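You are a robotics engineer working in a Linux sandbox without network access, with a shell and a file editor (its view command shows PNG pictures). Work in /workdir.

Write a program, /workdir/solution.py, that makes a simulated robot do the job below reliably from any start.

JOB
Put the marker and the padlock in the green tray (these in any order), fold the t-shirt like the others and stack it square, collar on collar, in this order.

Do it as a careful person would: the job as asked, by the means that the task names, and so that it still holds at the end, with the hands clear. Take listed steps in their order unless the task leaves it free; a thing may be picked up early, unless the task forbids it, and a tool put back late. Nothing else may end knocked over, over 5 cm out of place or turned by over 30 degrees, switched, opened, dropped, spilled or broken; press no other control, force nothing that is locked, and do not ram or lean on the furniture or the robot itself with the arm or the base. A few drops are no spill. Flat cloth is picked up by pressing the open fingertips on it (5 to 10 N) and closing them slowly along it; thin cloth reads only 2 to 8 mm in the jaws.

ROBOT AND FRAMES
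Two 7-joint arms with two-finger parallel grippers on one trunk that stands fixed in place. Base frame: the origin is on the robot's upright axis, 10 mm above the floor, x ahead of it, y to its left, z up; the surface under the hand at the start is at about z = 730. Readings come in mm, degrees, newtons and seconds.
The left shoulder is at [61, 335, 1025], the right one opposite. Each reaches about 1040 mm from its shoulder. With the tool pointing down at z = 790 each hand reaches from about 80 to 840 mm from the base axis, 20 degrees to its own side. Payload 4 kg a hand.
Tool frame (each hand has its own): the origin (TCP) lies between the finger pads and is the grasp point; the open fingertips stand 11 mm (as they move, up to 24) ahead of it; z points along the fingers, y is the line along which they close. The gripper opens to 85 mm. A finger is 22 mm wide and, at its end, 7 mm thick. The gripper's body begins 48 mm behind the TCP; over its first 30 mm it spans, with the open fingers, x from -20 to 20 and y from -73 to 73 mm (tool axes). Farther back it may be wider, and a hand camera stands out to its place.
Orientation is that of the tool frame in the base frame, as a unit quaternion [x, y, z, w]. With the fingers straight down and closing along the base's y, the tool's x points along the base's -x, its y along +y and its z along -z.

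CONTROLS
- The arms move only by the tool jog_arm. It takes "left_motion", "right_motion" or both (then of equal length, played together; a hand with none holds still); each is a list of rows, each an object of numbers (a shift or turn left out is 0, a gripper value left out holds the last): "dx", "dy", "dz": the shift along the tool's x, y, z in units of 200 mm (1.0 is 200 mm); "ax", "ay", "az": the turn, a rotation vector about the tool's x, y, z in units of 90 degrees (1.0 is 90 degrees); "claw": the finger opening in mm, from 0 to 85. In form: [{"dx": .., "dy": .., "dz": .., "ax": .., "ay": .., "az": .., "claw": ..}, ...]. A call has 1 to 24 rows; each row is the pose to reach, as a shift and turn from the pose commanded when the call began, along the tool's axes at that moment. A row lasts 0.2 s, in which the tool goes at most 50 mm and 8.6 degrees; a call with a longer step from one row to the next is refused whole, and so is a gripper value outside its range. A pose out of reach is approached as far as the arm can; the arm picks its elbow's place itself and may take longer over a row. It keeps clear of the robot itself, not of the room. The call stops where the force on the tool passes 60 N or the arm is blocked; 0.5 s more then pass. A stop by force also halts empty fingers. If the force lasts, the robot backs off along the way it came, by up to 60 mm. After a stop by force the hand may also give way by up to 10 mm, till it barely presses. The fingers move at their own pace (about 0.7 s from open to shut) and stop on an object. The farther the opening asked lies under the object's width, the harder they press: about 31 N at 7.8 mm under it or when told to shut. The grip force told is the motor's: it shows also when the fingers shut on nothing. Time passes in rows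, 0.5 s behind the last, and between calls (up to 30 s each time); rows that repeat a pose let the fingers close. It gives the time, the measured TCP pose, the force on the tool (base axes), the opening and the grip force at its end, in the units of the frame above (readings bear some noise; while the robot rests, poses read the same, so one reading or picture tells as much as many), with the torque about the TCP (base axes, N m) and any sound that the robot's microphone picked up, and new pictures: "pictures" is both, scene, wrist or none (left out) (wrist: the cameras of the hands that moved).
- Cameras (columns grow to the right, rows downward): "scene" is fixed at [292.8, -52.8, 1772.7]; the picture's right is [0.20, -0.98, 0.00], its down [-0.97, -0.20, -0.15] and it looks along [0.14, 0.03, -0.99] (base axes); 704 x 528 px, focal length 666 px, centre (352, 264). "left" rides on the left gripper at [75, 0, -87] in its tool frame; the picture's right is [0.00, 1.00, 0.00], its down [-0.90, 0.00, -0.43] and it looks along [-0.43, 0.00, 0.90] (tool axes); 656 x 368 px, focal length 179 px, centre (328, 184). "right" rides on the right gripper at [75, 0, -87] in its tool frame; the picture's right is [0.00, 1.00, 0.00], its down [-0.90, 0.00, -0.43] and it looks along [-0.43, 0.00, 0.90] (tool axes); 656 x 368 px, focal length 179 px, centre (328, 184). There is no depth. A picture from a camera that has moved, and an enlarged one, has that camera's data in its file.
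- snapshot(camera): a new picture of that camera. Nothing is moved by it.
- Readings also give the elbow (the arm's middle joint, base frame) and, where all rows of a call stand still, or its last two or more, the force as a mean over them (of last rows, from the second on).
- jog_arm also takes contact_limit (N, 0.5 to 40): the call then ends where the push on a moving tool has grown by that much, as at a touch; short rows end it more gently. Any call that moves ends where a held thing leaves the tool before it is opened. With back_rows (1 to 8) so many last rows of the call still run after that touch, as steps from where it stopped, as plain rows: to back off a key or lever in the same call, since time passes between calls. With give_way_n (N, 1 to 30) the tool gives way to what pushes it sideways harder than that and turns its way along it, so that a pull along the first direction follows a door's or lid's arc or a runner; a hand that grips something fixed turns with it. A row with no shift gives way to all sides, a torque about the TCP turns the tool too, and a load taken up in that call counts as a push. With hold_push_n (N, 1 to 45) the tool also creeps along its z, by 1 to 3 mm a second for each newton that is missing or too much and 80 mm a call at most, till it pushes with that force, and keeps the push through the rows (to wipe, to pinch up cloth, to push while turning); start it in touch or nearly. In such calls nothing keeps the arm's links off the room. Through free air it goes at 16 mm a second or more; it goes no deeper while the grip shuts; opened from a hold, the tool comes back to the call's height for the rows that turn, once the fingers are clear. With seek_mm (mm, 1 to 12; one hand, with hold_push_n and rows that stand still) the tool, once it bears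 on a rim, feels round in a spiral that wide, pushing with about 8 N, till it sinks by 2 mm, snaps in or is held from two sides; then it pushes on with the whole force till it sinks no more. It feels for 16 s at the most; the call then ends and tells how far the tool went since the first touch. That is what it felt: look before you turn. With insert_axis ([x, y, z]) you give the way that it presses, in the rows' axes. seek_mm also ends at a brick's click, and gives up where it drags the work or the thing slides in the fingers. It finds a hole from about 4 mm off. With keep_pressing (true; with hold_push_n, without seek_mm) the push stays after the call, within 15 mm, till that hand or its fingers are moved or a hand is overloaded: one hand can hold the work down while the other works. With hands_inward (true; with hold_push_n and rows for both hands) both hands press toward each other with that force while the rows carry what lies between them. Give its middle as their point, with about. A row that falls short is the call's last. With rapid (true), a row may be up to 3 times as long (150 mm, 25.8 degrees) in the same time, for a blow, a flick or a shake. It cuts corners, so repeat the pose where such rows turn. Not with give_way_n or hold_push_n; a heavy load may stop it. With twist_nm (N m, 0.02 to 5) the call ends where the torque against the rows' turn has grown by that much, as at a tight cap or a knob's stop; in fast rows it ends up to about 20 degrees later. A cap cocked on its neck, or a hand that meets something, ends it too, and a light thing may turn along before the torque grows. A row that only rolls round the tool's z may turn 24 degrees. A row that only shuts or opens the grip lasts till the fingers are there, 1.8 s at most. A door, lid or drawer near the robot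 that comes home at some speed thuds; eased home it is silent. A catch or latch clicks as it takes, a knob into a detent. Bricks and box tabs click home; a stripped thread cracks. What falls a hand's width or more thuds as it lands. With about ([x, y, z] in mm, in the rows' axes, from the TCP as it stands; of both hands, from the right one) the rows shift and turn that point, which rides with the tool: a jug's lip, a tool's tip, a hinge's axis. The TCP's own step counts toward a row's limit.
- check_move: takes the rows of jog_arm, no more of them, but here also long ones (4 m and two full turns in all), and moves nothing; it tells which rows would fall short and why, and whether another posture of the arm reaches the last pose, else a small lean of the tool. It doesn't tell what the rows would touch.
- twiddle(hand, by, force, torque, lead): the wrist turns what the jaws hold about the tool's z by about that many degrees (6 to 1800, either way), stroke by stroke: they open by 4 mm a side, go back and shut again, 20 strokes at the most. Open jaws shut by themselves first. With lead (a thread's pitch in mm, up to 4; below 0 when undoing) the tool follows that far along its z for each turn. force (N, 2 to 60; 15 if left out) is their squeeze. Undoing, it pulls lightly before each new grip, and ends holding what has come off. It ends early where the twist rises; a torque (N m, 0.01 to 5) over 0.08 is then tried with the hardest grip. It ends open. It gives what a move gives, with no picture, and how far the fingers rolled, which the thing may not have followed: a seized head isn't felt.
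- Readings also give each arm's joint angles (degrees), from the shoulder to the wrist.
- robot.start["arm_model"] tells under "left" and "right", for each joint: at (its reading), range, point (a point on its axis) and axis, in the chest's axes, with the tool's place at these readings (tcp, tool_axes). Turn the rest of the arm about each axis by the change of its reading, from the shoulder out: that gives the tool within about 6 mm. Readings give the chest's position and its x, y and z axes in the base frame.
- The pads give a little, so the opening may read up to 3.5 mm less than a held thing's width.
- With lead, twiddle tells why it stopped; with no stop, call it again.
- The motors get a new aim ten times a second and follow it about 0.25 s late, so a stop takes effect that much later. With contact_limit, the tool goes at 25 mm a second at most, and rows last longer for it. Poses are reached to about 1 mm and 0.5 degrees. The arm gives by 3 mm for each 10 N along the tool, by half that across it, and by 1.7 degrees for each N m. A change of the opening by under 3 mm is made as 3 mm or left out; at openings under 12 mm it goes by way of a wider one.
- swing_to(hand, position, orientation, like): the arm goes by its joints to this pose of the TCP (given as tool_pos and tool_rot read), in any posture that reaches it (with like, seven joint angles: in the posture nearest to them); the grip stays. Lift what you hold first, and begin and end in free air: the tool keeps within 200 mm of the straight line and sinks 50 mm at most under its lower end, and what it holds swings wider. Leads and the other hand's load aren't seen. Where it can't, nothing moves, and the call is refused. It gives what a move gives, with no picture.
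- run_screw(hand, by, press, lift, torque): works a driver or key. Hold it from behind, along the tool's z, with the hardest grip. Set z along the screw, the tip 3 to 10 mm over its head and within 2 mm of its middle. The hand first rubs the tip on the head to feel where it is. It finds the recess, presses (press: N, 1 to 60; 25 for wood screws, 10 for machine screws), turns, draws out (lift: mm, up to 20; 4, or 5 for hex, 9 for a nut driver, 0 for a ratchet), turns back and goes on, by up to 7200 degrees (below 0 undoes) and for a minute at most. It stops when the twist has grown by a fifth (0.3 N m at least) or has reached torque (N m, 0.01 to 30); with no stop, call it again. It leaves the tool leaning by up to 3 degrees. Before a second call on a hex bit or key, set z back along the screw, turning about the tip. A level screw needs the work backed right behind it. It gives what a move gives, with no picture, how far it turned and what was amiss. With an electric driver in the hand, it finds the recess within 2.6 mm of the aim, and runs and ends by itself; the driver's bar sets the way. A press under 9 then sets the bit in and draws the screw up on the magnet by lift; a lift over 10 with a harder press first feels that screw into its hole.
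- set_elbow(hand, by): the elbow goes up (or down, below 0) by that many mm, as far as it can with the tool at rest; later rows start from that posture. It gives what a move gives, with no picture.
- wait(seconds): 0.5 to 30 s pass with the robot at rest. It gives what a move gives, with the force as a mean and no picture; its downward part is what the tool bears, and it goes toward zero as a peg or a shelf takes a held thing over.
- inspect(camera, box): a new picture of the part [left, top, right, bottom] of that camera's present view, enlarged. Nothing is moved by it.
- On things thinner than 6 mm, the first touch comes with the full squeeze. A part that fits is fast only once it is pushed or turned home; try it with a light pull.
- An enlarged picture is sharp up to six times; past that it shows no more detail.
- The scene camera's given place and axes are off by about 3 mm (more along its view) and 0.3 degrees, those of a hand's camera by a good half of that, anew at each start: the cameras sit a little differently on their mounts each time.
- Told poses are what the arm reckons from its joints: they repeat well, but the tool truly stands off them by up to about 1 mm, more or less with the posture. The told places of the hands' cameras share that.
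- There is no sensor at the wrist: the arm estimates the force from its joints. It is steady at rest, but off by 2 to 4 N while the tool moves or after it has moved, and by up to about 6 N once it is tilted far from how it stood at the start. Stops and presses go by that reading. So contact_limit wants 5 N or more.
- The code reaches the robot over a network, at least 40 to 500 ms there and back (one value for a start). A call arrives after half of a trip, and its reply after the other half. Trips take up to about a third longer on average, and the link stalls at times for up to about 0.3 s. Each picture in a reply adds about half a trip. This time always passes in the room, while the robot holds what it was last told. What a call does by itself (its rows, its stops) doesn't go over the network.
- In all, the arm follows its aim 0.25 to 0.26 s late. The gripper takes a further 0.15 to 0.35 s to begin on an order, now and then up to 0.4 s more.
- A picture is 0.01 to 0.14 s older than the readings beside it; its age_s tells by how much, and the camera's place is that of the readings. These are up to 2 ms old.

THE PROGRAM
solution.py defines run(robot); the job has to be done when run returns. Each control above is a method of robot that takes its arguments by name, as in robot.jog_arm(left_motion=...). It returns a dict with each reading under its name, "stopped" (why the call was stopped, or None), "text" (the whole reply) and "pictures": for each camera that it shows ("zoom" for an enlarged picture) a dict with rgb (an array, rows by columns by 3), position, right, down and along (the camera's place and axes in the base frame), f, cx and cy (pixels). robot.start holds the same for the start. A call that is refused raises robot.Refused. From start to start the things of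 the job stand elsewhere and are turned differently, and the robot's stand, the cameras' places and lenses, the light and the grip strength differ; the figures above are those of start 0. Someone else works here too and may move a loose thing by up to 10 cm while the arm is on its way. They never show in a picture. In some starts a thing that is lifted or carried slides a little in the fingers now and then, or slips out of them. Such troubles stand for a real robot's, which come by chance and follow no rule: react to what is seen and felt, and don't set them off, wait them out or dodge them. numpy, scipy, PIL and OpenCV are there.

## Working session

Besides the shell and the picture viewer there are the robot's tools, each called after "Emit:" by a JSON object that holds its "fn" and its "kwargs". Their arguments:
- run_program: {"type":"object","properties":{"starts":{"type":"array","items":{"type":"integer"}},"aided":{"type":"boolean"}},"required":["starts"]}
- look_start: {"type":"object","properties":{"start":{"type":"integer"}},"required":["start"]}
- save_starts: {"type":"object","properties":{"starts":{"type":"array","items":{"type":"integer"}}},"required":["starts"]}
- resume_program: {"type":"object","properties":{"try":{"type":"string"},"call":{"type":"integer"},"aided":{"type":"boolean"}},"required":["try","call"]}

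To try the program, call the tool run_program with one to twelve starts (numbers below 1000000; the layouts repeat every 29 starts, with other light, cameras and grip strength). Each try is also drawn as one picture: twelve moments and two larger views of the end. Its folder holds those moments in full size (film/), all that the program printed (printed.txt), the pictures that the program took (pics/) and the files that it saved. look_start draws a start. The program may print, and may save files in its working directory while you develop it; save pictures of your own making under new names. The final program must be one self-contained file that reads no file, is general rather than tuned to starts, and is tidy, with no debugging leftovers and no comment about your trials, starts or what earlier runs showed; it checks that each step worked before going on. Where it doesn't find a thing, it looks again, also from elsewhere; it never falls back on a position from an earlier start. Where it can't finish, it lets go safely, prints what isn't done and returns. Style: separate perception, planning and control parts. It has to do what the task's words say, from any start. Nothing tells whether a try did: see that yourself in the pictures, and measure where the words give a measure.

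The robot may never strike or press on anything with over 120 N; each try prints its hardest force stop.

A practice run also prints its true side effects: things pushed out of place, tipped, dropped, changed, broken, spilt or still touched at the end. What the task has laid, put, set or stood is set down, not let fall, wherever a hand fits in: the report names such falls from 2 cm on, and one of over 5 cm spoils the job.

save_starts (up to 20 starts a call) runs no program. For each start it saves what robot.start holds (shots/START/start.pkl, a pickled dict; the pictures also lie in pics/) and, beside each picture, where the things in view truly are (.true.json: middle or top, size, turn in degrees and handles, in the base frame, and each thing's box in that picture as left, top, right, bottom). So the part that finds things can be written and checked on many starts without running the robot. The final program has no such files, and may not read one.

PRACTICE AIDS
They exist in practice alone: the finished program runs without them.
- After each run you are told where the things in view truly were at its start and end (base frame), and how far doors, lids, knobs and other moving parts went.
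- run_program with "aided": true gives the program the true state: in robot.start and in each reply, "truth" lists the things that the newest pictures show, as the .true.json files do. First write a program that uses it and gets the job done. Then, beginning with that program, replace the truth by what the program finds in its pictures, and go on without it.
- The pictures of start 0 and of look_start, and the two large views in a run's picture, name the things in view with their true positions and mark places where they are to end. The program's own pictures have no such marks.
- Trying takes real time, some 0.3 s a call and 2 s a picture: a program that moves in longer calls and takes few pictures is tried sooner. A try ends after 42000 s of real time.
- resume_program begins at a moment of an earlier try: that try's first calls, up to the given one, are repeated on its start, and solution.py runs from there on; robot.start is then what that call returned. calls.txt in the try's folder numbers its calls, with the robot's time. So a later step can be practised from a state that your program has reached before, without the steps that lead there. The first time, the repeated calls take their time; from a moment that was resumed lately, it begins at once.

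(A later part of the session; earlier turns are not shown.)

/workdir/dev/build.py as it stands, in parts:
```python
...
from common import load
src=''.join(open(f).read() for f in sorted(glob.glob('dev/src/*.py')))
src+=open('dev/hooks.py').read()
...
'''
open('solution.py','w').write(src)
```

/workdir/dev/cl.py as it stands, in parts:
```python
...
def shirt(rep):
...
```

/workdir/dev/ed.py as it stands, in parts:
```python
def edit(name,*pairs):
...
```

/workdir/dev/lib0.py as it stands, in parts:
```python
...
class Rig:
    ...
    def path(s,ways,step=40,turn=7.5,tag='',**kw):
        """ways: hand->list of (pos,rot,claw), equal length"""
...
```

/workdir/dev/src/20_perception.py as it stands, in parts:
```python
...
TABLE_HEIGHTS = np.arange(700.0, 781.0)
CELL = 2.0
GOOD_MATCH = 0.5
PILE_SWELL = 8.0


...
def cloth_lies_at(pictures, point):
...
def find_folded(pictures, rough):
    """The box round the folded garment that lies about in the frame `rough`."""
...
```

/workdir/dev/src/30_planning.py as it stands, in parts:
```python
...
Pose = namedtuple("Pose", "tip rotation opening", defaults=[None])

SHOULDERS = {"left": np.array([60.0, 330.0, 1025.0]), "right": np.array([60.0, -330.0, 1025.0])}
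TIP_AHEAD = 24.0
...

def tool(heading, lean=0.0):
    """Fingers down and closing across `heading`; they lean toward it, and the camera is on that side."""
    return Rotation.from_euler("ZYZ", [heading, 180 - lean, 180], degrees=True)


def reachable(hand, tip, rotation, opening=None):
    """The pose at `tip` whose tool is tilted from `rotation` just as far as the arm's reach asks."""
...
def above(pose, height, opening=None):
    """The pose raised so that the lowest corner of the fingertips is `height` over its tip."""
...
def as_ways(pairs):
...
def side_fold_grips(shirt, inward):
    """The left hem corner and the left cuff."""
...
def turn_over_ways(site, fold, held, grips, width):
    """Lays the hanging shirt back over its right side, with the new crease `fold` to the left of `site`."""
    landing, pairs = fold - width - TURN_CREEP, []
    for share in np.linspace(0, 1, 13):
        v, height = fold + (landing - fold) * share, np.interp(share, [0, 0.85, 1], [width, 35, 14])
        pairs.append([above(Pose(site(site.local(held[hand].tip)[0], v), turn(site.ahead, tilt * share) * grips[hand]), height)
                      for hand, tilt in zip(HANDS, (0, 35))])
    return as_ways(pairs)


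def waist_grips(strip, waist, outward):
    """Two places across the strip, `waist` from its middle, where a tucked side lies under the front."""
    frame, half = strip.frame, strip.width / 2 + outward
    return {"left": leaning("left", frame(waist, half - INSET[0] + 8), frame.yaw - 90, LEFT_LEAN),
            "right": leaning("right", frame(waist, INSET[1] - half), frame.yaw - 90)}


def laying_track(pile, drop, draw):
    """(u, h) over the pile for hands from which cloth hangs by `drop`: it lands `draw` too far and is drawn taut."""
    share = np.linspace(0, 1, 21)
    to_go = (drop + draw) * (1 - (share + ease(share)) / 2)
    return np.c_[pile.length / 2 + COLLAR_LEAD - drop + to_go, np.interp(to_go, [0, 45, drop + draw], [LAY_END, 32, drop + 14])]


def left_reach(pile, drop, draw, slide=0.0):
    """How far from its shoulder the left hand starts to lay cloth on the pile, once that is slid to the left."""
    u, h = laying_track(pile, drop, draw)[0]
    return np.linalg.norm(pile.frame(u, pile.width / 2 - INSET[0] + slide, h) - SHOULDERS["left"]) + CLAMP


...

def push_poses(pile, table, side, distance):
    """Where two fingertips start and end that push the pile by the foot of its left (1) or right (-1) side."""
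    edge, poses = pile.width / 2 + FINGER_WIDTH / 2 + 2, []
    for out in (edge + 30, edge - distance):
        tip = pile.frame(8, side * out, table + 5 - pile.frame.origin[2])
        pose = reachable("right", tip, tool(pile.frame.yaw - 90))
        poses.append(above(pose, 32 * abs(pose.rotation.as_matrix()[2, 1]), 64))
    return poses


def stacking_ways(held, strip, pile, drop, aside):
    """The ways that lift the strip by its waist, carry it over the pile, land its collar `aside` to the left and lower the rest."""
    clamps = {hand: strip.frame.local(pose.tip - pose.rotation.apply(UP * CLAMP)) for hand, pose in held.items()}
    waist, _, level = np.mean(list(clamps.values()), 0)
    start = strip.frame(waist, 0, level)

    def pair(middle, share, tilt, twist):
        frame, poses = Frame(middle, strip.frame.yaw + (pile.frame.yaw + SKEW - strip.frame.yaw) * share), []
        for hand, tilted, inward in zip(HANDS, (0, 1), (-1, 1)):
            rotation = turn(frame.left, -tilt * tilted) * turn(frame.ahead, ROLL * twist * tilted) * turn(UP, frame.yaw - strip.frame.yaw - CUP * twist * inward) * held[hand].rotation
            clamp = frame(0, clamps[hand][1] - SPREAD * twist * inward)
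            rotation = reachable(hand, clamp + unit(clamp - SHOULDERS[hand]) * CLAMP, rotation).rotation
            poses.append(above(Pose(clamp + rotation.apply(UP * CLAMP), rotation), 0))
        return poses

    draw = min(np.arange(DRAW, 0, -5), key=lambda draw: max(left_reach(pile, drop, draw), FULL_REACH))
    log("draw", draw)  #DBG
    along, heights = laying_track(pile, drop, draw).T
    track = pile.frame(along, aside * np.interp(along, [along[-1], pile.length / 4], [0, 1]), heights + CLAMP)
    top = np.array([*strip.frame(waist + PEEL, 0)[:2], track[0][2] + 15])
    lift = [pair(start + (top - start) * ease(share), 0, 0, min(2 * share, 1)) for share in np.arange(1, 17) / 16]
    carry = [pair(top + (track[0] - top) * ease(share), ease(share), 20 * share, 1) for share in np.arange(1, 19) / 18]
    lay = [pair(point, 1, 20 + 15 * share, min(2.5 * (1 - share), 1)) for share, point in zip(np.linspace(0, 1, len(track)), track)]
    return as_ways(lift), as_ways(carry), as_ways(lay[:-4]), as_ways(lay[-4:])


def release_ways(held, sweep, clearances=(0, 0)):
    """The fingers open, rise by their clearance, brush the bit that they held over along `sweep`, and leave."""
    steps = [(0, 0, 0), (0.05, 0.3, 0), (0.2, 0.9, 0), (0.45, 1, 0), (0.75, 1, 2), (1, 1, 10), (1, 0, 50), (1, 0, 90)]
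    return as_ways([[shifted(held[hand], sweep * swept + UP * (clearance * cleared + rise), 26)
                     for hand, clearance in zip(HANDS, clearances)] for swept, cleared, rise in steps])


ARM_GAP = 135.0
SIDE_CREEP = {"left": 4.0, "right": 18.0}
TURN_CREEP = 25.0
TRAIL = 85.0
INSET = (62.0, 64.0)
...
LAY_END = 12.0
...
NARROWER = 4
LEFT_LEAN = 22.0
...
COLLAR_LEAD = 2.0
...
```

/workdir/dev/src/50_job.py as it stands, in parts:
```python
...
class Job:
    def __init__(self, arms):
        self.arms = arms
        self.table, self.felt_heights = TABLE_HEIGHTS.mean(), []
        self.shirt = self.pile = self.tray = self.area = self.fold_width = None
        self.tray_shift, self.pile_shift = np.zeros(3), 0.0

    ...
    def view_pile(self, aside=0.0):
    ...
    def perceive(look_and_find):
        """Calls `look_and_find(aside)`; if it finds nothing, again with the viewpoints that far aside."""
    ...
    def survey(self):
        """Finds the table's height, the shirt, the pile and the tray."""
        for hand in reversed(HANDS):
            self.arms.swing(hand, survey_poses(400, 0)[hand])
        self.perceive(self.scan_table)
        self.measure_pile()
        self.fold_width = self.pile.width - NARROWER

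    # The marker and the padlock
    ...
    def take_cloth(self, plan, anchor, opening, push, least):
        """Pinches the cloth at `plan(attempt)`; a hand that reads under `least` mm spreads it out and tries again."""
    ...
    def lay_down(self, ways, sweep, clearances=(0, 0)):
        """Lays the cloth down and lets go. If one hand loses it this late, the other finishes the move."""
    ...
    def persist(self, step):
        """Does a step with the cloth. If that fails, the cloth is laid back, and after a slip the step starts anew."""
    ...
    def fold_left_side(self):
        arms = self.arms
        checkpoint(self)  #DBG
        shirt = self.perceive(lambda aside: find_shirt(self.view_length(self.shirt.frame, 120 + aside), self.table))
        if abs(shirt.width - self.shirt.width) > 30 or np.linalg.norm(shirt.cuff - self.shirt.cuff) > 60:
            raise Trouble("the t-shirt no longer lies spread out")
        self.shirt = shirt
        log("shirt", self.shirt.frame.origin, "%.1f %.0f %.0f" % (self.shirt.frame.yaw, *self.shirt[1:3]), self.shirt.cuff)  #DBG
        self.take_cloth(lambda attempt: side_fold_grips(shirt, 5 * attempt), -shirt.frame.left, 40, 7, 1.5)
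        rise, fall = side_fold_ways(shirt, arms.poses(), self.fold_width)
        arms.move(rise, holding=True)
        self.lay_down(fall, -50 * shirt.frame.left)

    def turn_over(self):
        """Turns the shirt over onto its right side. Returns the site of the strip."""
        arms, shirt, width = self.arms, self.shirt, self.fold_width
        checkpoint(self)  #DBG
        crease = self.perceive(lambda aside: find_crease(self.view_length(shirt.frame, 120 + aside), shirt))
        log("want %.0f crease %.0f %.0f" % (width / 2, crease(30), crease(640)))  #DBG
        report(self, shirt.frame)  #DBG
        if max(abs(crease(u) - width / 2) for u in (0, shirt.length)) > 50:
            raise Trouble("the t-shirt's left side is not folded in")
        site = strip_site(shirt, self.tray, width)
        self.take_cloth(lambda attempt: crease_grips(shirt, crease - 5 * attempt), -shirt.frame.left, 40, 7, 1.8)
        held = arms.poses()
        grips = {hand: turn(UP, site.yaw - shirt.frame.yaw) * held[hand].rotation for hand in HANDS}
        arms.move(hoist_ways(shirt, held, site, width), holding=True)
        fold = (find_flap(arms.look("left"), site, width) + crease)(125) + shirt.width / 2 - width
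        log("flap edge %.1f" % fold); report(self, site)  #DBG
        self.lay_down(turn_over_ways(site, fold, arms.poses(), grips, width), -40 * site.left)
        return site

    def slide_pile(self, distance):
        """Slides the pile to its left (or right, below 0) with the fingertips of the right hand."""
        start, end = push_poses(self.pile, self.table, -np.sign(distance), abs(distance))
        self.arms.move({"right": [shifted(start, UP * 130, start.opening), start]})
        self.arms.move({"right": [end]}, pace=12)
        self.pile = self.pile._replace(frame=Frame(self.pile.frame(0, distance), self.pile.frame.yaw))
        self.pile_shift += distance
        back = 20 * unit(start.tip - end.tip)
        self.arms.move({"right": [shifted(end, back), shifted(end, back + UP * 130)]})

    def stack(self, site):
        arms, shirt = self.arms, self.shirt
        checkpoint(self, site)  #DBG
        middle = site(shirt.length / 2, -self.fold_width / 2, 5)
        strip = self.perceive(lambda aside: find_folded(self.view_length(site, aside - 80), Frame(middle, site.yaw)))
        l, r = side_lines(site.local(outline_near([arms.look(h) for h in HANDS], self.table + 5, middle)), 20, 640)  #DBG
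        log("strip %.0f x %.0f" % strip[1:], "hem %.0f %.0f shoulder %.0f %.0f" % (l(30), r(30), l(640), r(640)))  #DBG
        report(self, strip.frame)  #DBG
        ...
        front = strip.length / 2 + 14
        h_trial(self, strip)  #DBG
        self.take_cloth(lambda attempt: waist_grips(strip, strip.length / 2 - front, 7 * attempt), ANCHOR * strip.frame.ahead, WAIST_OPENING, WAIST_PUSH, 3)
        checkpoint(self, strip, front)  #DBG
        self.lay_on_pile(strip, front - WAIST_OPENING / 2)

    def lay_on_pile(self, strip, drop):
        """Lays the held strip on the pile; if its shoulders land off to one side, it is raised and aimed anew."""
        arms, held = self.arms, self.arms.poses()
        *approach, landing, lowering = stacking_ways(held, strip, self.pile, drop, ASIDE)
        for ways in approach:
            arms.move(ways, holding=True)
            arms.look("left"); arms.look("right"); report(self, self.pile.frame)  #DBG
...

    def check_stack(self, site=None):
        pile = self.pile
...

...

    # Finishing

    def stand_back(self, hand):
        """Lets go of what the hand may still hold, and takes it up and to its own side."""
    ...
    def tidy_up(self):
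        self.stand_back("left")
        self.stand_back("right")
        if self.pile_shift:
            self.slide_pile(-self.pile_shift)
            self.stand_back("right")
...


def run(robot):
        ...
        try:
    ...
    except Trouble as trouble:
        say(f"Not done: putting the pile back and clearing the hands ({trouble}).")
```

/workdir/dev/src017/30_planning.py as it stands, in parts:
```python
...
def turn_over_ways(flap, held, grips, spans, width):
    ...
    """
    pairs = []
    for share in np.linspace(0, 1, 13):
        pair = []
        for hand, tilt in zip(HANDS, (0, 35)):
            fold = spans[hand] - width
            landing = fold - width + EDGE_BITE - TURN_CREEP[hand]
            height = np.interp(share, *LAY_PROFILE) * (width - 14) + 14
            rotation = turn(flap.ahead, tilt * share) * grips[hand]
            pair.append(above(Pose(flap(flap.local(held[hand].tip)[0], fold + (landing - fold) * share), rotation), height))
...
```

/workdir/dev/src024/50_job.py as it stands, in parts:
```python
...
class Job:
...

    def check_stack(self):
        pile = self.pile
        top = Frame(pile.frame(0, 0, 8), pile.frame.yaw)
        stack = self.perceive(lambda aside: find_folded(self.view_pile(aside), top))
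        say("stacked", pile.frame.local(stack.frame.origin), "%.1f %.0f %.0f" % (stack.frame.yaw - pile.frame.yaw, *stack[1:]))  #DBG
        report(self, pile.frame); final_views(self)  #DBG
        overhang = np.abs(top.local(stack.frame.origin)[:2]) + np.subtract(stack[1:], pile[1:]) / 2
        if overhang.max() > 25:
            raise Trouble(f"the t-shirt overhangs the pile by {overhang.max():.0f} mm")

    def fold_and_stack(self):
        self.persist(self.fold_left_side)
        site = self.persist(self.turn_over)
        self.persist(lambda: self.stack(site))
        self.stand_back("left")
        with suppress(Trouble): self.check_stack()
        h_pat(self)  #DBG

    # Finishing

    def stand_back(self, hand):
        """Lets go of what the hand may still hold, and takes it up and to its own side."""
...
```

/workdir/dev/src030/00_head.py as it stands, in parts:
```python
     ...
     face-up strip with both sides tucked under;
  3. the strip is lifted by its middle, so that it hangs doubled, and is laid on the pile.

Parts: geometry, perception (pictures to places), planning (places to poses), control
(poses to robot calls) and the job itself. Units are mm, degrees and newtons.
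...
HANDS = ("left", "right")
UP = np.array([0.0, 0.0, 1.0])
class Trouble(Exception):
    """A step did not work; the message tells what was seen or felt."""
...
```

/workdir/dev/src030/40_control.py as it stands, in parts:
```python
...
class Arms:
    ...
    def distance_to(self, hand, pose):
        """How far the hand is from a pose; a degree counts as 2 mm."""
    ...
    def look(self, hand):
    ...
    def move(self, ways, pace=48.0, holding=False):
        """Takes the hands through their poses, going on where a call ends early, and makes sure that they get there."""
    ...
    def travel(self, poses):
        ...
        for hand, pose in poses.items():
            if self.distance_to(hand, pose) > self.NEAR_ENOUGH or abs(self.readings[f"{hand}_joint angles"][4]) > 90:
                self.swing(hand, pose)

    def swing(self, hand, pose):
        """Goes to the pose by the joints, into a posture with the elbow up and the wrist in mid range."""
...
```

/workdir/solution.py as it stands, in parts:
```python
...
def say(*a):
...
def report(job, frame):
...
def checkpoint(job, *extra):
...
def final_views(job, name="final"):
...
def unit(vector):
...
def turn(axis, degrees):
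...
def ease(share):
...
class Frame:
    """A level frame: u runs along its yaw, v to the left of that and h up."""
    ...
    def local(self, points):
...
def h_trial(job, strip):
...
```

View /workdir/out/o.png

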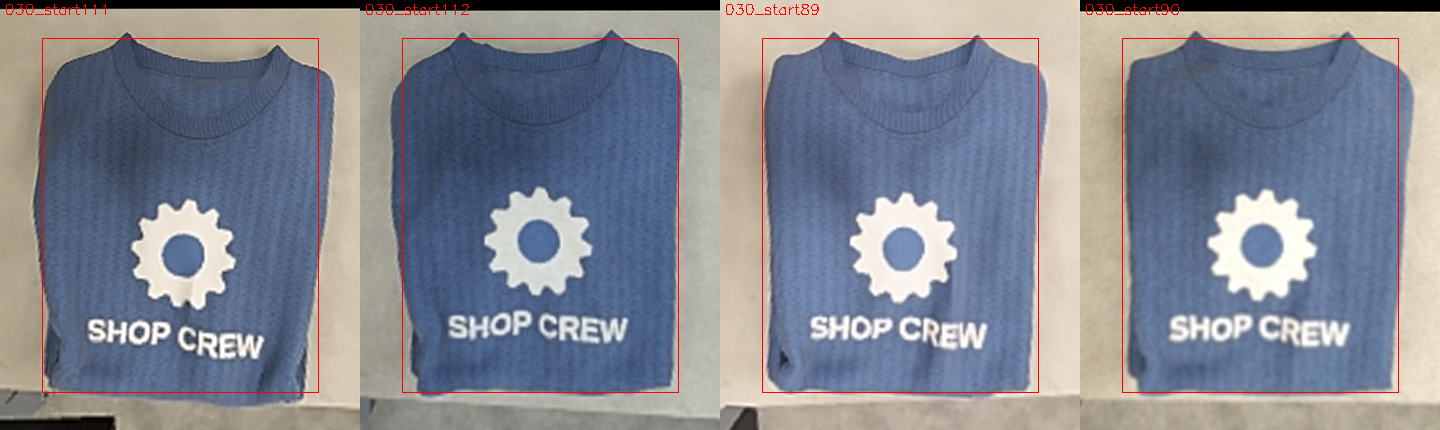

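```bash
cd /workdir && cp -r dev/src dev/src037 && cp dev/src030/20_perception.py dev/src030/30_planning.py dev/src030/50_job.py dev/src/ && python - <<'E'
import sys;sys.path.insert(0,'dev')
from ed import edit
edit('00_head.py',
('and is laid on the pile.\n','and is laid on the pile.\nFor the last move the pile is slid into the reach of both hands, and afterwards slid back.\n'))
edit('20_perception.py',
('CELL = 2.0\nGOOD_MATCH = 0.5\nPILE_SWELL = 8.0\n','CELL = 2.0\nGOOD_MATCH = 0.5\nPILE_SWELL = 8.0  # the pile\'s highest part stands this far over the print on it\n'))
edit('30_planning.py',
('SHOULDERS = {','def tool(','''# The robot
SHOULDERS = {"left": np.array([60.0, 330.0, 1025.0]), "right": np.array([60.0, -330.0, 1025.0])}
TIP_AHEAD = 24.0             # from the TCP to the shut fingertips
WRIST_TO_TIP = 333.5
WRIST_SPAN = (258.0, 715.0)  # how near to and how far from its shoulder a wrist can be
EASY_REACH = 930.0           # from a shoulder to the fingertips
FULL_REACH = 1042.0
ARM_GAP = 135.0              # the left wrist passes the right arm by this much
FINGER_WIDTH = 22.0
FINGER_THICKNESS = 7.0
WIDE_OPEN = 85.0

# The small things
PLAY = 12.0                  # between an open finger and the thing
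TRAY_RIM = 30.0
CARRY_HEIGHT = 45.0
CORNERS = np.array([[-1, -1, 1, 1], [-1, 1, -1, 1]])

# The side folds. A crease rolls and takes up cloth, so each hand aims off by its creep.
SIDE_CREEP = {"left": 4.0, "right": 18.0}
TURN_CREEP = {"left": 28.0, "right": 19.0}
TRAIL = 85.0                 # the hoisted crease leads the cloth on the table by this much
SPREADING = 4.0              # the strip widens by this much when it is stacked

# The waist fold
WAIST_OPENING = 64.0
WAIST_INSET = {"left": 54.0, "right": 64.0}
CLAMP = 14.0                 # pinched cloth is held this far behind the fingertips
CUP = 15.0                   # the hands turn against each other, so that the hanging cloth bows and does not pleat
DRAW = 40.0                  # the collar lands this much too far and is drawn taut
SKEW = -2.5                  # the hanging shoulders turn and drift to the left,
DRIFT = -6.0                 # so they are aimed off by this angle and this shift


'''),
('''    landing, pairs = fold - width - TURN_CREEP, []
    for share in np.linspace(0, 1, 13):
        v, height = fold + (landing - fold) * share, np.interp(share, [0, 0.85, 1], [width, 35, 14])
        pairs.append([above(Pose(site(site.local(held[hand].tip)[0], v), turn(site.ahead, tilt * share) * grips[hand]), height)
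                      for hand, tilt in zip(HANDS, (0, 35))])
''','''    pairs = []
    for share in np.linspace(0, 1, 13):
        height, pair = np.interp(share, [0, 0.85, 1], [width, 35, 14]), []
        for hand, tilt in zip(HANDS, (0, 35)):
            tip = site(site.local(held[hand].tip)[0], fold - (width + TURN_CREEP[hand]) * share)
            pair.append(above(Pose(tip, turn(site.ahead, tilt * share) * grips[hand]), height))
        pairs.append(pair)
'''),
('half - INSET[0] + 8), frame.yaw - 90, LEFT_LEAN)','half - WAIST_INSET["left"]), frame.yaw - 90, least_lean=22)'),
('INSET[1] - half','WAIST_INSET["right"] - half'),
('pile.length / 2 + COLLAR_LEAD - drop + to_go, np.interp(to_go, [0, 45, drop + draw], [LAY_END, 32, drop + 14])]',
 'pile.length / 2 + 2 - drop + to_go, np.interp(to_go, [0, 45, drop + draw], [12, 32, drop + 14])]'),
('pile.width / 2 - INSET[0] + slide','pile.width / 2 - WAIST_INSET["right"] + slide'),
('def push_poses(','def release_ways(','''def push_poses(pile, table, side, distance):
    """The way of two fingertips that push the pile by the foot of its left (1) or right (-1) side."""
    edge, poses = pile.width / 2 + FINGER_WIDTH / 2 + 2, []
    for out in np.linspace(edge + 30, edge - distance, 6):
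        tip = pile.frame(8, side * out, table - pile.frame.origin[2])
        pose = reachable("right", tip, tool(pile.frame.yaw - 90))
        poses.append(above(pose, 32 * abs(pose.rotation.as_matrix()[2, 1]), 64))
    return poses


def stacking_ways(held, strip, pile, drop):
    """The ways that lift the strip by its waist, carry it over the pile and lay it down."""
    clamps = {hand: strip.frame.local(pose.tip - pose.rotation.apply(UP * CLAMP)) for hand, pose in held.items()}
    waist, _, level = np.mean(list(clamps.values()), 0)
    start = strip.frame(waist, 0, level)

    def pair(middle, aligned, right_tilt, cupped):
        yaw_change = (pile.frame.yaw + SKEW - strip.frame.yaw) * aligned
        frame, poses = Frame(middle, strip.frame.yaw + yaw_change), []
        for hand, tilt, cup in zip(HANDS, (0, right_tilt), (CUP, -CUP)):
            rotation = turn(frame.left, -tilt) * turn(UP, yaw_change + cup * cupped) * held[hand].rotation
            clamp = frame(0, clamps[hand][1])
            rotation = reachable(hand, clamp + unit(clamp - SHOULDERS[hand]) * CLAMP, rotation).rotation
            poses.append(above(Pose(clamp + rotation.apply(UP * CLAMP), rotation), 0))
        return poses

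    draw = min(np.arange(DRAW, 0, -5), key=lambda draw: max(left_reach(pile, drop, draw), FULL_REACH))
    along, heights = laying_track(pile, drop, draw).T
    track = pile.frame(along, np.interp(along, [along[-1], 0], [0, DRIFT]), heights + CLAMP)
    top = np.array([*start[:2], track[0][2] + 15])
    lift = [pair(start + (top - start) * ease(share), 0, 0, min(2 * share, 1)) for share in np.arange(1, 17) / 16]
    carry = [pair(top + (track[0] - top) * ease(share), ease(share), 20 * share, 1) for share in np.arange(1, 19) / 18]
    lay = [pair(point, 1, 20 + 15 * share, min(2.5 * (1 - share), 1))
           for share, point in zip(np.linspace(0, 1, len(track)), track)]
    return as_ways(lift), as_ways(carry), as_ways(lay[1:])


'''),
('\n\nARM_GAP = 135.0\nSIDE_CREEP','','\n\n'))
edit('40_control.py',
('''            if self.distance_to(hand, pose) > self.NEAR_ENOUGH or abs(self.readings[f"{hand}_joint angles"][4]) > 90:
                self.swing(hand, pose)
''','''            if self.distance_to(hand, pose) > self.NEAR_ENOUGH:
                self.swing(hand, pose)
            elif abs(self.readings[f"{hand}_joint angles"][4]) > 90:
                with suppress(Trouble):
                    self.swing(hand, pose)
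'''))
edit('50_job.py',
('self.pile.width - NARROWER\n','self.pile.width - SPREADING\n        self.pile_home = self.pile.frame.origin\n'),
('self.shirt = self.pile = self.tray','self.shirt = self.pile = self.pile_home = self.tray'),
('        start, end = push_poses(self.pile','        start, *way, end = push_poses(self.pile'),
('{"right": [end]}, pace=12','{"right": [*way, end]}, pace=15'),
('        h_trial(self, strip)  #DBG\n','    def check_stack(','''        self.take_cloth(lambda attempt: waist_grips(strip, strip.length / 2 - front, 7 * attempt),
                        anchor=np.zeros(3), opening=WAIST_OPENING, push=10, least=3)
        checkpoint(self, strip, front)  #DBG
        lift, carry, lay = stacking_ways(arms.poses(), strip, self.pile, front - WAIST_OPENING / 2)
        for ways in (lift, carry):
            arms.move(ways, holding=True)
            arms.look("left"); arms.look("right"); report(self, self.pile.frame)  #DBG
        self.lay_down(lay, -(WAIST_OPENING / 2 + 8) * self.pile.frame.ahead, clearances=(17, 0))

'''),
('    def check_stack(','    # Finishing','''    def check_stack(self):
        """Makes sure that the stack is hardly larger than the pile was. Returns its middle."""
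        top = Frame(self.pile.frame(0, 0, PILE_SWELL), self.pile.frame.yaw)
        stack = self.perceive(lambda aside: find_folded(self.view_pile(aside), top))
        say("stacked", top.local(stack.frame.origin), "%.1f %.0f %.0f" % (stack.frame.yaw - top.yaw, *stack[1:]))  #DBG
        report(self, self.pile.frame)  #DBG
        overhang = max(stack.length - self.pile.length - 2 * PILE_SWELL, stack.width - self.pile.width)
        if overhang > 25:
            raise Trouble(f"the t-shirt overhangs the pile by {overhang:.0f} mm")
        return stack.frame.origin

    def fold_and_stack(self):
        self.persist(self.fold_left_side)
        site = self.persist(self.turn_over)
        self.persist(lambda: self.stack(site))
        self.stand_back("left")
        if cloth_lies_at([self.arms.look("left")], site(self.shirt.length / 2, -self.fold_width / 2)):
            raise Trouble("the t-shirt still lies beside the pile")
        self.check_stack()

'''),
('''            self.stand_back("right")
            final_views(self, "returned")  #DBG
''','''            try:
                distance = np.linalg.norm((self.check_stack() - self.pile_home)[:2])
            finally:
                self.stand_back("right")
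            if distance > 45:
                raise Trouble(f"the pile lies {distance:.0f} mm from its place")
'''),
('side_fold_grips(shirt, 5 * attempt), -shirt.frame.left, 40, 7, 1.5)','side_fold_grips(shirt, 5 * attempt),\n                        anchor=-shirt.frame.left, opening=40, push=7, least=1.5)'),
('crease - 5 * attempt), -shirt.frame.left, 40, 7, 1.8)','crease - 5 * attempt),\n                        anchor=-shirt.frame.left, opening=40, push=7, least=1.8)'),
('putting the pile back and clearing the hands','leaving the pile square in its place, with the hands clear'))
E
cat > dev/final.py <<'E'
import glob,ast,re,builtins
src=''.join(open(f).read() for f in sorted(glob.glob('dev/src/*.py')) if '05_' not in f)
src=''.join(l for l in src.splitlines(True) if '#DBG' not in l).replace('say(','print(')
open('solution.py','w').write(src)
t=ast.parse(src)
stored={n.id for n in ast.walk(t) if isinstance(n,ast.Name) and not isinstance(n.ctx,ast.Load)}|{n.name for n in ast.walk(t) if isinstance(n,(ast.FunctionDef,ast.ClassDef,ast.ExceptHandler))}|{n.arg for n in ast.walk(t) if isinstance(n,ast.arg)}|{n.asname or n.name for n in ast.walk(t) if isinstance(n,ast.alias)}
used={n.id for n in ast.walk(t) if isinstance(n,ast.Name) and isinstance(n.ctx,ast.Load)}
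attrs={n.attr for n in ast.walk(t) if isinstance(n,ast.Attribute)}
print('undefined',used-stored-set(dir(builtins)));print('unused',stored-used-attrs)
print(len(src.splitlines()),'lines; long:',[(i+1,len(l)) for i,l in enumerate(src.splitlines()) if len(l)>120])
E
python dev/final.py
```

```text
undefined set()
unused {None, '__init__', 'run', '__call__', '_'}
1107 lines; long: [(230, 122), (316, 123), (440, 121), (446, 124), (482, 124), (551, 127), (776, 130), (779, 122), (872, 122), (878, 125), (881, 121), (942, 126)]
```

```bash
cd /workdir && cat solution.py | sed -n 1,420p
```

```text
"""Put the marker and the padlock in the tray, then fold the t-shirt and stack it on its pile.

The shirt lies face down, the pile lies face up, and all collars point away from the robot.
So the shirt is folded in three two-handed moves:
  1. its left side is folded in;
  2. it is lifted by that crease and turned over onto its right side, which leaves a
     face-up strip with both sides tucked under;
  3. the strip is lifted by its middle, so that it hangs doubled, and is laid on the pile.
For the last move the pile is slid into the reach of both hands, and afterwards slid back.

Parts: geometry, perception (pictures to places), planning (places to poses), control
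(poses to robot calls) and the job itself. Units are mm, degrees and newtons.
"""
from collections import namedtuple
from contextlib import suppress

import cv2
import numpy as np
from scipy.spatial.transform import Rotation

HANDS = ("left", "right")
UP = np.array([0.0, 0.0, 1.0])


class Trouble(Exception):
    """A step did not work; the message tells what was seen or felt."""


class NotSeen(Trouble):
    """The pictures do not show what was looked for."""


class Slipped(Trouble):
    """What a hand held has left its fingers."""


class FellShort(Trouble):
    """An arm did not get to the pose that was asked."""


# ---------------------------------------------------------------------------------------
# Geometry
# ---------------------------------------------------------------------------------------

def unit(vector):
    return np.asarray(vector, float) / np.linalg.norm(vector)


def bearing(vector):
    return float(np.degrees(np.arctan2(vector[1], vector[0])))


def nearest_angle(angle, wanted, period):
    """The angle that equals `angle` up to whole periods and is nearest to `wanted`."""
    return wanted + (angle - wanted + period / 2) % period - period / 2


def turn(axis, degrees):
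    return Rotation.from_rotvec(unit(axis) * degrees, degrees=True)


def ease(share):
    return share * share * (3 - 2 * share)


class Frame:
    """A level frame: u runs along its yaw, v to the left of that and h up."""

    def __init__(self, origin, yaw=0.0):
        self.origin, self.yaw = np.array(origin, float), float(yaw)
        self.axes = turn(UP, yaw).as_matrix().T
        self.ahead, self.left = self.axes[:2]

    def __call__(self, u, v, h=0.0):
        return self.origin + np.stack(np.broadcast_arrays(u, v, h), -1) @ self.axes

    def local(self, points):
        return (np.asarray(points) - self.origin) @ self.axes.T


# ---------------------------------------------------------------------------------------
# Perception
# ---------------------------------------------------------------------------------------

# The frame of a Box lies in its middle, with u along its length.
Box = namedtuple("Box", "frame length width")
# The frame of a Shirt lies in the middle of its hem, with u toward the collar.
Shirt = namedtuple("Shirt", "frame length width cuff")

WORKSPACE = ((130, 1200), (-1100, 700))
TABLE_HEIGHTS = np.arange(700.0, 781.0)
CELL = 2.0
GOOD_MATCH = 0.5
PILE_SWELL = 8.0  # the pile's highest part stands this far over the print on it


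def contains(box, points):
    return np.all(np.abs(box.frame.local(points)[..., :2]) < [box.length / 2, box.width / 2], axis=-1)


def raster(frame, u_range, v_range, cell=CELL):
    """Points of a level grid; rows run along u and columns along v."""
    return frame(*np.meshgrid(np.arange(*u_range, cell), np.arange(*v_range, cell), indexing="ij"))


def sample(picture, image, points):
    """Values of a wrist picture's `image` at a grid of points, and where the hand leaves them in view."""
    rays = points - np.array(picture["position"])
    depth = np.maximum(rays @ np.array(picture["along"]), 1e-3)
    col = picture["cx"] + picture["f"] * (rays @ np.array(picture["right"])) / depth
    row = picture["cy"] + picture["f"] * (rays @ np.array(picture["down"])) / depth
    across, below = (col - picture["cx"]) / picture["f"], (row - picture["cy"]) / picture["f"]
    between_fingers = (np.abs(across) < picture["opening"] / 250 - 0.04) & (below < 0.5)
    behind_hand = (below > 0.08) & (np.abs(across) < 0.6 + 1.2 * below) & ~between_fingers
    inside = (col > 1) & (col < image.shape[1] - 1) & (row > 1) & (row < image.shape[0] - 1)
    values = cv2.remap(image.astype(np.float32), (col - 0.5).astype(np.float32),
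                       (row - 0.5).astype(np.float32), cv2.INTER_LINEAR)
    return values, inside & ~behind_hand


def channels(picture):
    return cv2.split(cv2.GaussianBlur(np.asarray(picture["rgb"], np.float32), (0, 0), 0.6))


def blueness(picture):
    """How much of each pixel is blue cloth. Colour tells the inside, the sharper red channel the edge."""
    red, _, blue = channels(picture)
    inside = (blue - red - 4 > 0.06 * (blue + red)).astype(np.float32)
    window = np.ones((7, 7))
    light, dark = cv2.dilate(red, window), cv2.erode(red, window)
    edge = (light - red) / np.maximum(light - dark, 0.4 * light + 1)
    return np.maximum(inside, cv2.dilate(inside, window) * edge)


def greenness(picture):
    red, green, blue = channels(picture)
    other = np.maximum(red, blue)
    return np.clip(0.5 + 6 * ((green - other - 2) / (green + other + 10) - 0.04), 0, 1)


def outlines(pictures, colour, heights, least_area):
    """Outlines, largest first, of what has the colour at all these heights. Near pictures count most."""
    points = raster(Frame([0, 0, heights[0]]), *WORKSPACE)
    votes = np.zeros(points.shape[:2])
    for picture in pictures:
        image = colour(picture)
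        values, seen = zip(*(sample(picture, image, points + UP * (h - heights[0])) for h in heights))
        nearness = 400 / np.linalg.norm(points - np.array(picture["position"]), axis=-1)
        votes += np.all(seen, 0) * nearness ** 8 * (np.min(values, 0) - 0.5)
    mask = cv2.morphologyEx((votes > 0).astype(np.uint8), cv2.MORPH_OPEN, np.ones((3, 3)))
    contours = cv2.findContours(mask, cv2.RETR_EXTERNAL, cv2.CHAIN_APPROX_NONE)[0]
    return [points[c[:, 0, 1], c[:, 0, 0]] for c in sorted(contours, key=cv2.contourArea, reverse=True)
            if cv2.contourArea(c) * CELL ** 2 > least_area]


def stereo_height(pictures, points, heights):
    """The height at which the pictures agree best on where the cloth is blue."""
    images = [blueness(picture) for picture in pictures]

    def disagreement(height):
        level = points * [1, 1, 0] + UP * height
        values, seen = map(np.array, zip(*(sample(p, i, level) for p, i in zip(pictures, images))))
        mean = (values * seen).sum(0) / np.maximum(seen.sum(0), 1)
        return (seen * (values - mean) ** 2).sum() / max(np.maximum(seen.sum(0) - 1, 0).sum(), 1)

    return float(min(heights, key=disagreement))


def side_lines(local, u_from, u_to):
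    """Lines v(u) along the left and the right side of an outline that is given in a frame."""
    stations, left, right = [], [], []
    for u in np.arange(u_from, u_to, 8.0):
        across = local[np.abs(local[:, 0] - u) < 2 * CELL, 1]
        if len(across) > 1:
            stations.append(u)
            left.append(across.max())
            right.append(across.min())
    if len(stations) < 5:
        raise NotSeen("the cloth shows no straight sides")
    stations = np.array(stations)
    first, second = np.triu_indices(len(stations), 1)
    lines = []
    for side in map(np.array, (left, right)):
        slope = np.median((side[second] - side[first]) / (stations[second] - stations[first]))
        lines.append(np.polynomial.Polynomial([np.median(side - slope * stations), slope]))
    return lines


def fit_box(outline, yaw, straight=(0.06, 0.8)):
    """The box round a garment that lies roughly along `yaw`; its sides are straight over that share of its length."""
    frame = Frame(outline.mean(0), yaw)
    for _ in range(3):
        local = frame.local(outline)
        near, far = local[:, 0].min(), local[:, 0].max()
        left, right = side_lines(local, *(near + share * (far - near) for share in straight))
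        axis = (left + right) / 2
        width = (left - right)(near + np.mean(straight) * (far - near))
        near = side_lines(local[:, 1::-1], axis(near) - 0.4 * width, axis(near) + 0.4 * width)[1](axis(near))
        middle = (near + far) / 2
        frame = Frame(frame(middle, axis(middle)), frame.yaw + bearing([1, axis(1) - axis(0)]))
    return Box(frame, far - near, width)


def find_garments(pictures, height):
    """Outlines of the spread shirt and of the pile."""
    found = outlines(pictures, blueness, [height], 50000)
    if len(found) < 2:
        raise NotSeen("the t-shirt and its pile are not both in view")
    return found[:2]


def find_table_height(pictures):
    rim = find_garments(pictures, TABLE_HEIGHTS.mean())[0][::3]
    outward = rim - rim.mean(0)
    outward /= np.linalg.norm(outward, axis=1, keepdims=True)
    band = rim[:, None] + outward[:, None] * np.arange(-30, 21, CELL)[:, None]
    return stereo_height(pictures, band, TABLE_HEIGHTS) - 1.5


def find_shirt(pictures, table):
    outline = find_garments(pictures, table + 1.5)[0]
    box = fit_box(outline, 0.0, (0.1, 0.5))
    frame = Frame(box.frame(-box.length / 2, 0, -1.5), box.frame.yaw)
    local = frame.local(outline)
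    return Shirt(frame, box.length, box.width, local[local[:, 1] > local[:, 1].max() - CELL].mean(0)[:2])


def find_pile(pictures, rough, table):
    """The top of the pile, which was last seen as the box `rough`."""
    print_area = raster(rough.frame, (-0.4 * rough.length, 0.3 * rough.length), (-0.33 * rough.width, 0.33 * rough.width))
    top = stereo_height(pictures, print_area, table + np.arange(5.0, 90.0))
    box = fit_box(outline_near(pictures, top, rough.frame.origin), rough.frame.yaw)
    return box._replace(frame=Frame(box.frame(0, 0, PILE_SWELL), box.frame.yaw))


def outline_near(pictures, height, point):
    found = outlines(pictures, blueness, [height], 50000)
    if not found:
        raise NotSeen("no garment is in view")
    return min(found, key=lambda outline: np.linalg.norm(outline.mean(0) - point))


def cloth_lies_at(pictures, point):
    return any(cv2.pointPolygonTest(outline[:, :2].astype(np.float32), tuple(point[:2]), False) > 0
               for outline in outlines(pictures, blueness, [point[2]], 20000))


def find_crease(pictures, shirt):
    """The line v(u) along the left side of the partly folded shirt."""
    outline = outline_near(pictures, shirt.frame.origin[2] + 4, shirt.frame(shirt.length / 2, 0))
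    return side_lines(shirt.frame.local(outline), 20, shirt.length - 60)[0]


def find_flap(picture, site, width):
    """The line v(u) along the right edge of what still lies on the table when the shirt hangs over `site`."""
    pieces = [site.local(piece) for piece in outlines([picture], blueness, [site.origin[2] + 2], 3000)]
    pieces = [piece for piece in pieces if piece[:, 1].max() > -width]
    if not pieces:
        raise NotSeen("the hanging t-shirt's edge is not in view")
    return side_lines(np.vstack(pieces), 30, 220)[1]


def find_folded(pictures, rough):
    """The box round the folded garment that lies about in the frame `rough`."""
    return fit_box(outline_near(pictures, rough.origin[2], rough.origin), rough.yaw)


def find_tray(pictures, table):
    """The tray, with u pointing to the robot's right."""
    for outline in outlines(pictures, greenness, [table + 8, table + 30], 9000):
        centre, (length, width), yaw = cv2.minAreaRect(outline[:, :2].astype(np.float32))
        if length < width:
            length, width, yaw = width, length, yaw + 90
        if 150 < length < 260 and 100 < width < 180:
            return Box(Frame([*centre, table], nearest_angle(yaw, -90, 180)), length, width)
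    raise NotSeen("the green tray is not in view")


def table_round(tray, shirt):
    """The part of the table on which the tray stands; the spread shirt spans nearly all of its depth."""
    middle = shirt.frame(shirt.length / 2, shirt.frame.local(tray.frame.origin)[1] - 20)
    return Box(Frame(middle, shirt.frame.yaw), shirt.length + 76, tray.length + 340)


def marker_look(u, v):
    """Where a marker shows yellow, white and either of them; u points to the cap."""
    cap = (u > 18) & (u < 62) & (np.abs(v) < 11)
    barrel = (u > -62) & (u <= 18) & (np.abs(v) < 10)
    label = (u > -45) & (u < -3) & (np.abs(v) < 6)
    return cap, barrel & ~label, label


def padlock_look(u, v):
    """The same for a padlock, whose brass may glint white; u points to the shackle."""
    body = (u > -33) & (u < 1) & (np.abs(v) < 21)
    shackle = (u >= 1) & (np.abs(np.hypot(np.maximum(u - 18, 0), v) - 12.5) < 3.5)
    return np.zeros_like(body), shackle, body


def stencil(look, yaw, cell):
    """Weights on the yellow and white maps: a perfect match on a bare top sums to 1."""
    reach = cell * np.ceil(72 / cell)
    grid = raster(Frame([0, 0, 0]), (-reach, reach + cell / 2), (-reach, reach + cell / 2), cell)
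    local = Frame([0, 0, 0], yaw).local(grid)
    yellow, white, either = look(local[..., 0], local[..., 1])
    shape = yellow | white | either
    gap = cv2.distanceTransform((~shape).astype(np.uint8), cv2.DIST_L2, 3) * cell
    around = np.interp(gap, [0.5, 4, 10, 14], [0, 0.8, 0.8, 0])
    weights = np.dstack([1.0 * (yellow | either) - white - around, 1.0 * (white | either) - yellow - around])
    return cv2.GaussianBlur((weights / shape.sum()).astype(np.float32), (0, 0), 1.5 / cell)


def standing_out(values, plain, cell):
    """How far logarithmic values differ from those of the bare top around them."""
    values = np.where(plain, values - np.median(values[plain]), 0)
    total, count = (cv2.blur(np.float32(layer), (int(240 / cell),) * 2) for layer in (np.clip(values, -0.15, 0.15), plain))
    levels = np.clip(128 + 250 * np.where(plain, values, total / np.maximum(count, 0.01)), 0, 255).astype(np.uint8)
    return plain * (values - (cv2.medianBlur(levels, int(45 / cell) * 2 + 1) - 128.0) / 250)


def yellow_and_white(picture, points, on_table, cell):
    """Maps of what is yellower, and of what is whiter or brighter, than the table."""
    red, green, blue = channels(picture)
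    tint, seen = sample(picture, np.log((blue + 4) / (red + 4)), points)
    coloured = (blue > 1.25 * red) | (greenness(picture) > 0.5) | (red < 60)
    plain = seen & on_table & (sample(picture, coloured, points)[0] < 0.5)
    if not plain.any():
        return np.zeros((*plain.shape, 2), np.float32)
    tint = standing_out(tint, plain, cell)
    shine = standing_out(sample(picture, np.log(green + 4), points)[0], plain, cell)
    yellow = np.interp(tint, [-0.3, -0.08], [1, 0])
    white = np.maximum(np.interp(tint, [0.015, 0.055], [0, 1]), np.interp(shine, [0.07, 0.15], [0, 1]) - yellow)
    return np.dstack([yellow, white]).astype(np.float32)


def find_thing(pictures, look, area, around, radius):
    """The frame of the best match for `look` in the box `area`, within `radius` of a point, or None."""
    cell, yaw_step = (1.5, 4) if radius < 200 else (2.5, 8)
    span = (-radius - 72, radius + 72)
    points = raster(Frame(around + UP * 11), span, span, cell)
    on_table = contains(area, points)
    stencils = {yaw: stencil(look, yaw, cell) for yaw in range(0, 360, yaw_step)}
    best_score, best = GOOD_MATCH, None
    for picture in pictures:
        maps = yellow_and_white(picture, points, on_table, cell)
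        for yaw, weights in stencils.items():
            _, score, _, (col, row) = cv2.minMaxLoc(cv2.matchTemplate(maps, weights, cv2.TM_CCORR))
            if score > best_score:
                half = len(weights) // 2
                best_score, best = score, Frame(points[row + half, col + half] - UP * 11, yaw)
    return best


# ---------------------------------------------------------------------------------------
# Planning
# ---------------------------------------------------------------------------------------

# `tip` is where the fingertips are when shut; an opening of None keeps the grip as it is.
Pose = namedtuple("Pose", "tip rotation opening", defaults=[None])

# The robot
SHOULDERS = {"left": np.array([60.0, 330.0, 1025.0]), "right": np.array([60.0, -330.0, 1025.0])}
TIP_AHEAD = 24.0             # from the TCP to the shut fingertips
WRIST_TO_TIP = 333.5
WRIST_SPAN = (258.0, 715.0)  # how near to and how far from its shoulder a wrist can be
EASY_REACH = 930.0           # from a shoulder to the fingertips
FULL_REACH = 1042.0
ARM_GAP = 135.0              # the left wrist passes the right arm by this much
FINGER_WIDTH = 22.0
FINGER_THICKNESS = 7.0
WIDE_OPEN = 85.0

# The small things
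PLAY = 12.0                  # between an open finger and the thing
TRAY_RIM = 30.0
CARRY_HEIGHT = 45.0
CORNERS = np.array([[-1, -1, 1, 1], [-1, 1, -1, 1]])

# The side folds. A crease rolls and takes up cloth, so each hand aims off by its creep.
SIDE_CREEP = {"left": 4.0, "right": 18.0}
TURN_CREEP = {"left": 28.0, "right": 19.0}
TRAIL = 85.0                 # the hoisted crease leads the cloth on the table by this much
SPREADING = 4.0              # the strip widens by this much when it is stacked

# The waist fold
WAIST_OPENING = 64.0
WAIST_INSET = {"left": 54.0, "right": 64.0}
CLAMP = 14.0                 # pinched cloth is held this far behind the fingertips
CUP = 15.0                   # the hands turn against each other, so that the hanging cloth bows and does not pleat
DRAW = 40.0                  # the collar lands this much too far and is drawn taut
SKEW = -2.5                  # the hanging shoulders turn and drift to the left,
DRIFT = -6.0                 # so they are aimed off by this angle and this shift


def tool(heading, lean=0.0):
    """Fingers down and closing across `heading`; they lean toward it, and the camera is on that side."""
    return Rotation.from_euler("ZYZ", [heading, 180 - lean, 180], degrees=True)


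def reachable(hand, tip, rotation, opening=None):
    """The pose at `tip` whose tool is tilted from `rotation` just as far as the arm's reach asks."""
    ray = tip - SHOULDERS[hand]
    fingers, distance = rotation.apply(UP), np.linalg.norm(ray)
    angle = np.degrees(np.arccos(fingers @ ray / distance))
    cosines = (distance ** 2 + WRIST_TO_TIP ** 2 - np.square(WRIST_SPAN)) / (2 * distance * WRIST_TO_TIP)
    allowed = np.clip(angle, *np.degrees(np.arccos(np.clip(cosines, -1, 1))))
    return Pose(tip, turn(np.cross(fingers, ray), angle - allowed) * rotation, opening)


def shifted(pose, shift, opening=None):
    return Pose(pose.tip + shift, pose.rotation, opening)


def leaning(hand, tip, heading, least_lean=0.0):
    """The pose at `tip` with both fingertips level, leaning toward `heading` as far as the reach asks."""
    for lean in np.arange(least_lean, 66.0):
        rotation = tool(heading, lean)
        if np.linalg.norm(tip - rotation.apply(UP * WRIST_TO_TIP) - SHOULDERS[hand]) < WRIST_SPAN[1] - 5:
            return Pose(tip, rotation)
    raise Trouble(f"the {hand} hand cannot reach the cloth")
```

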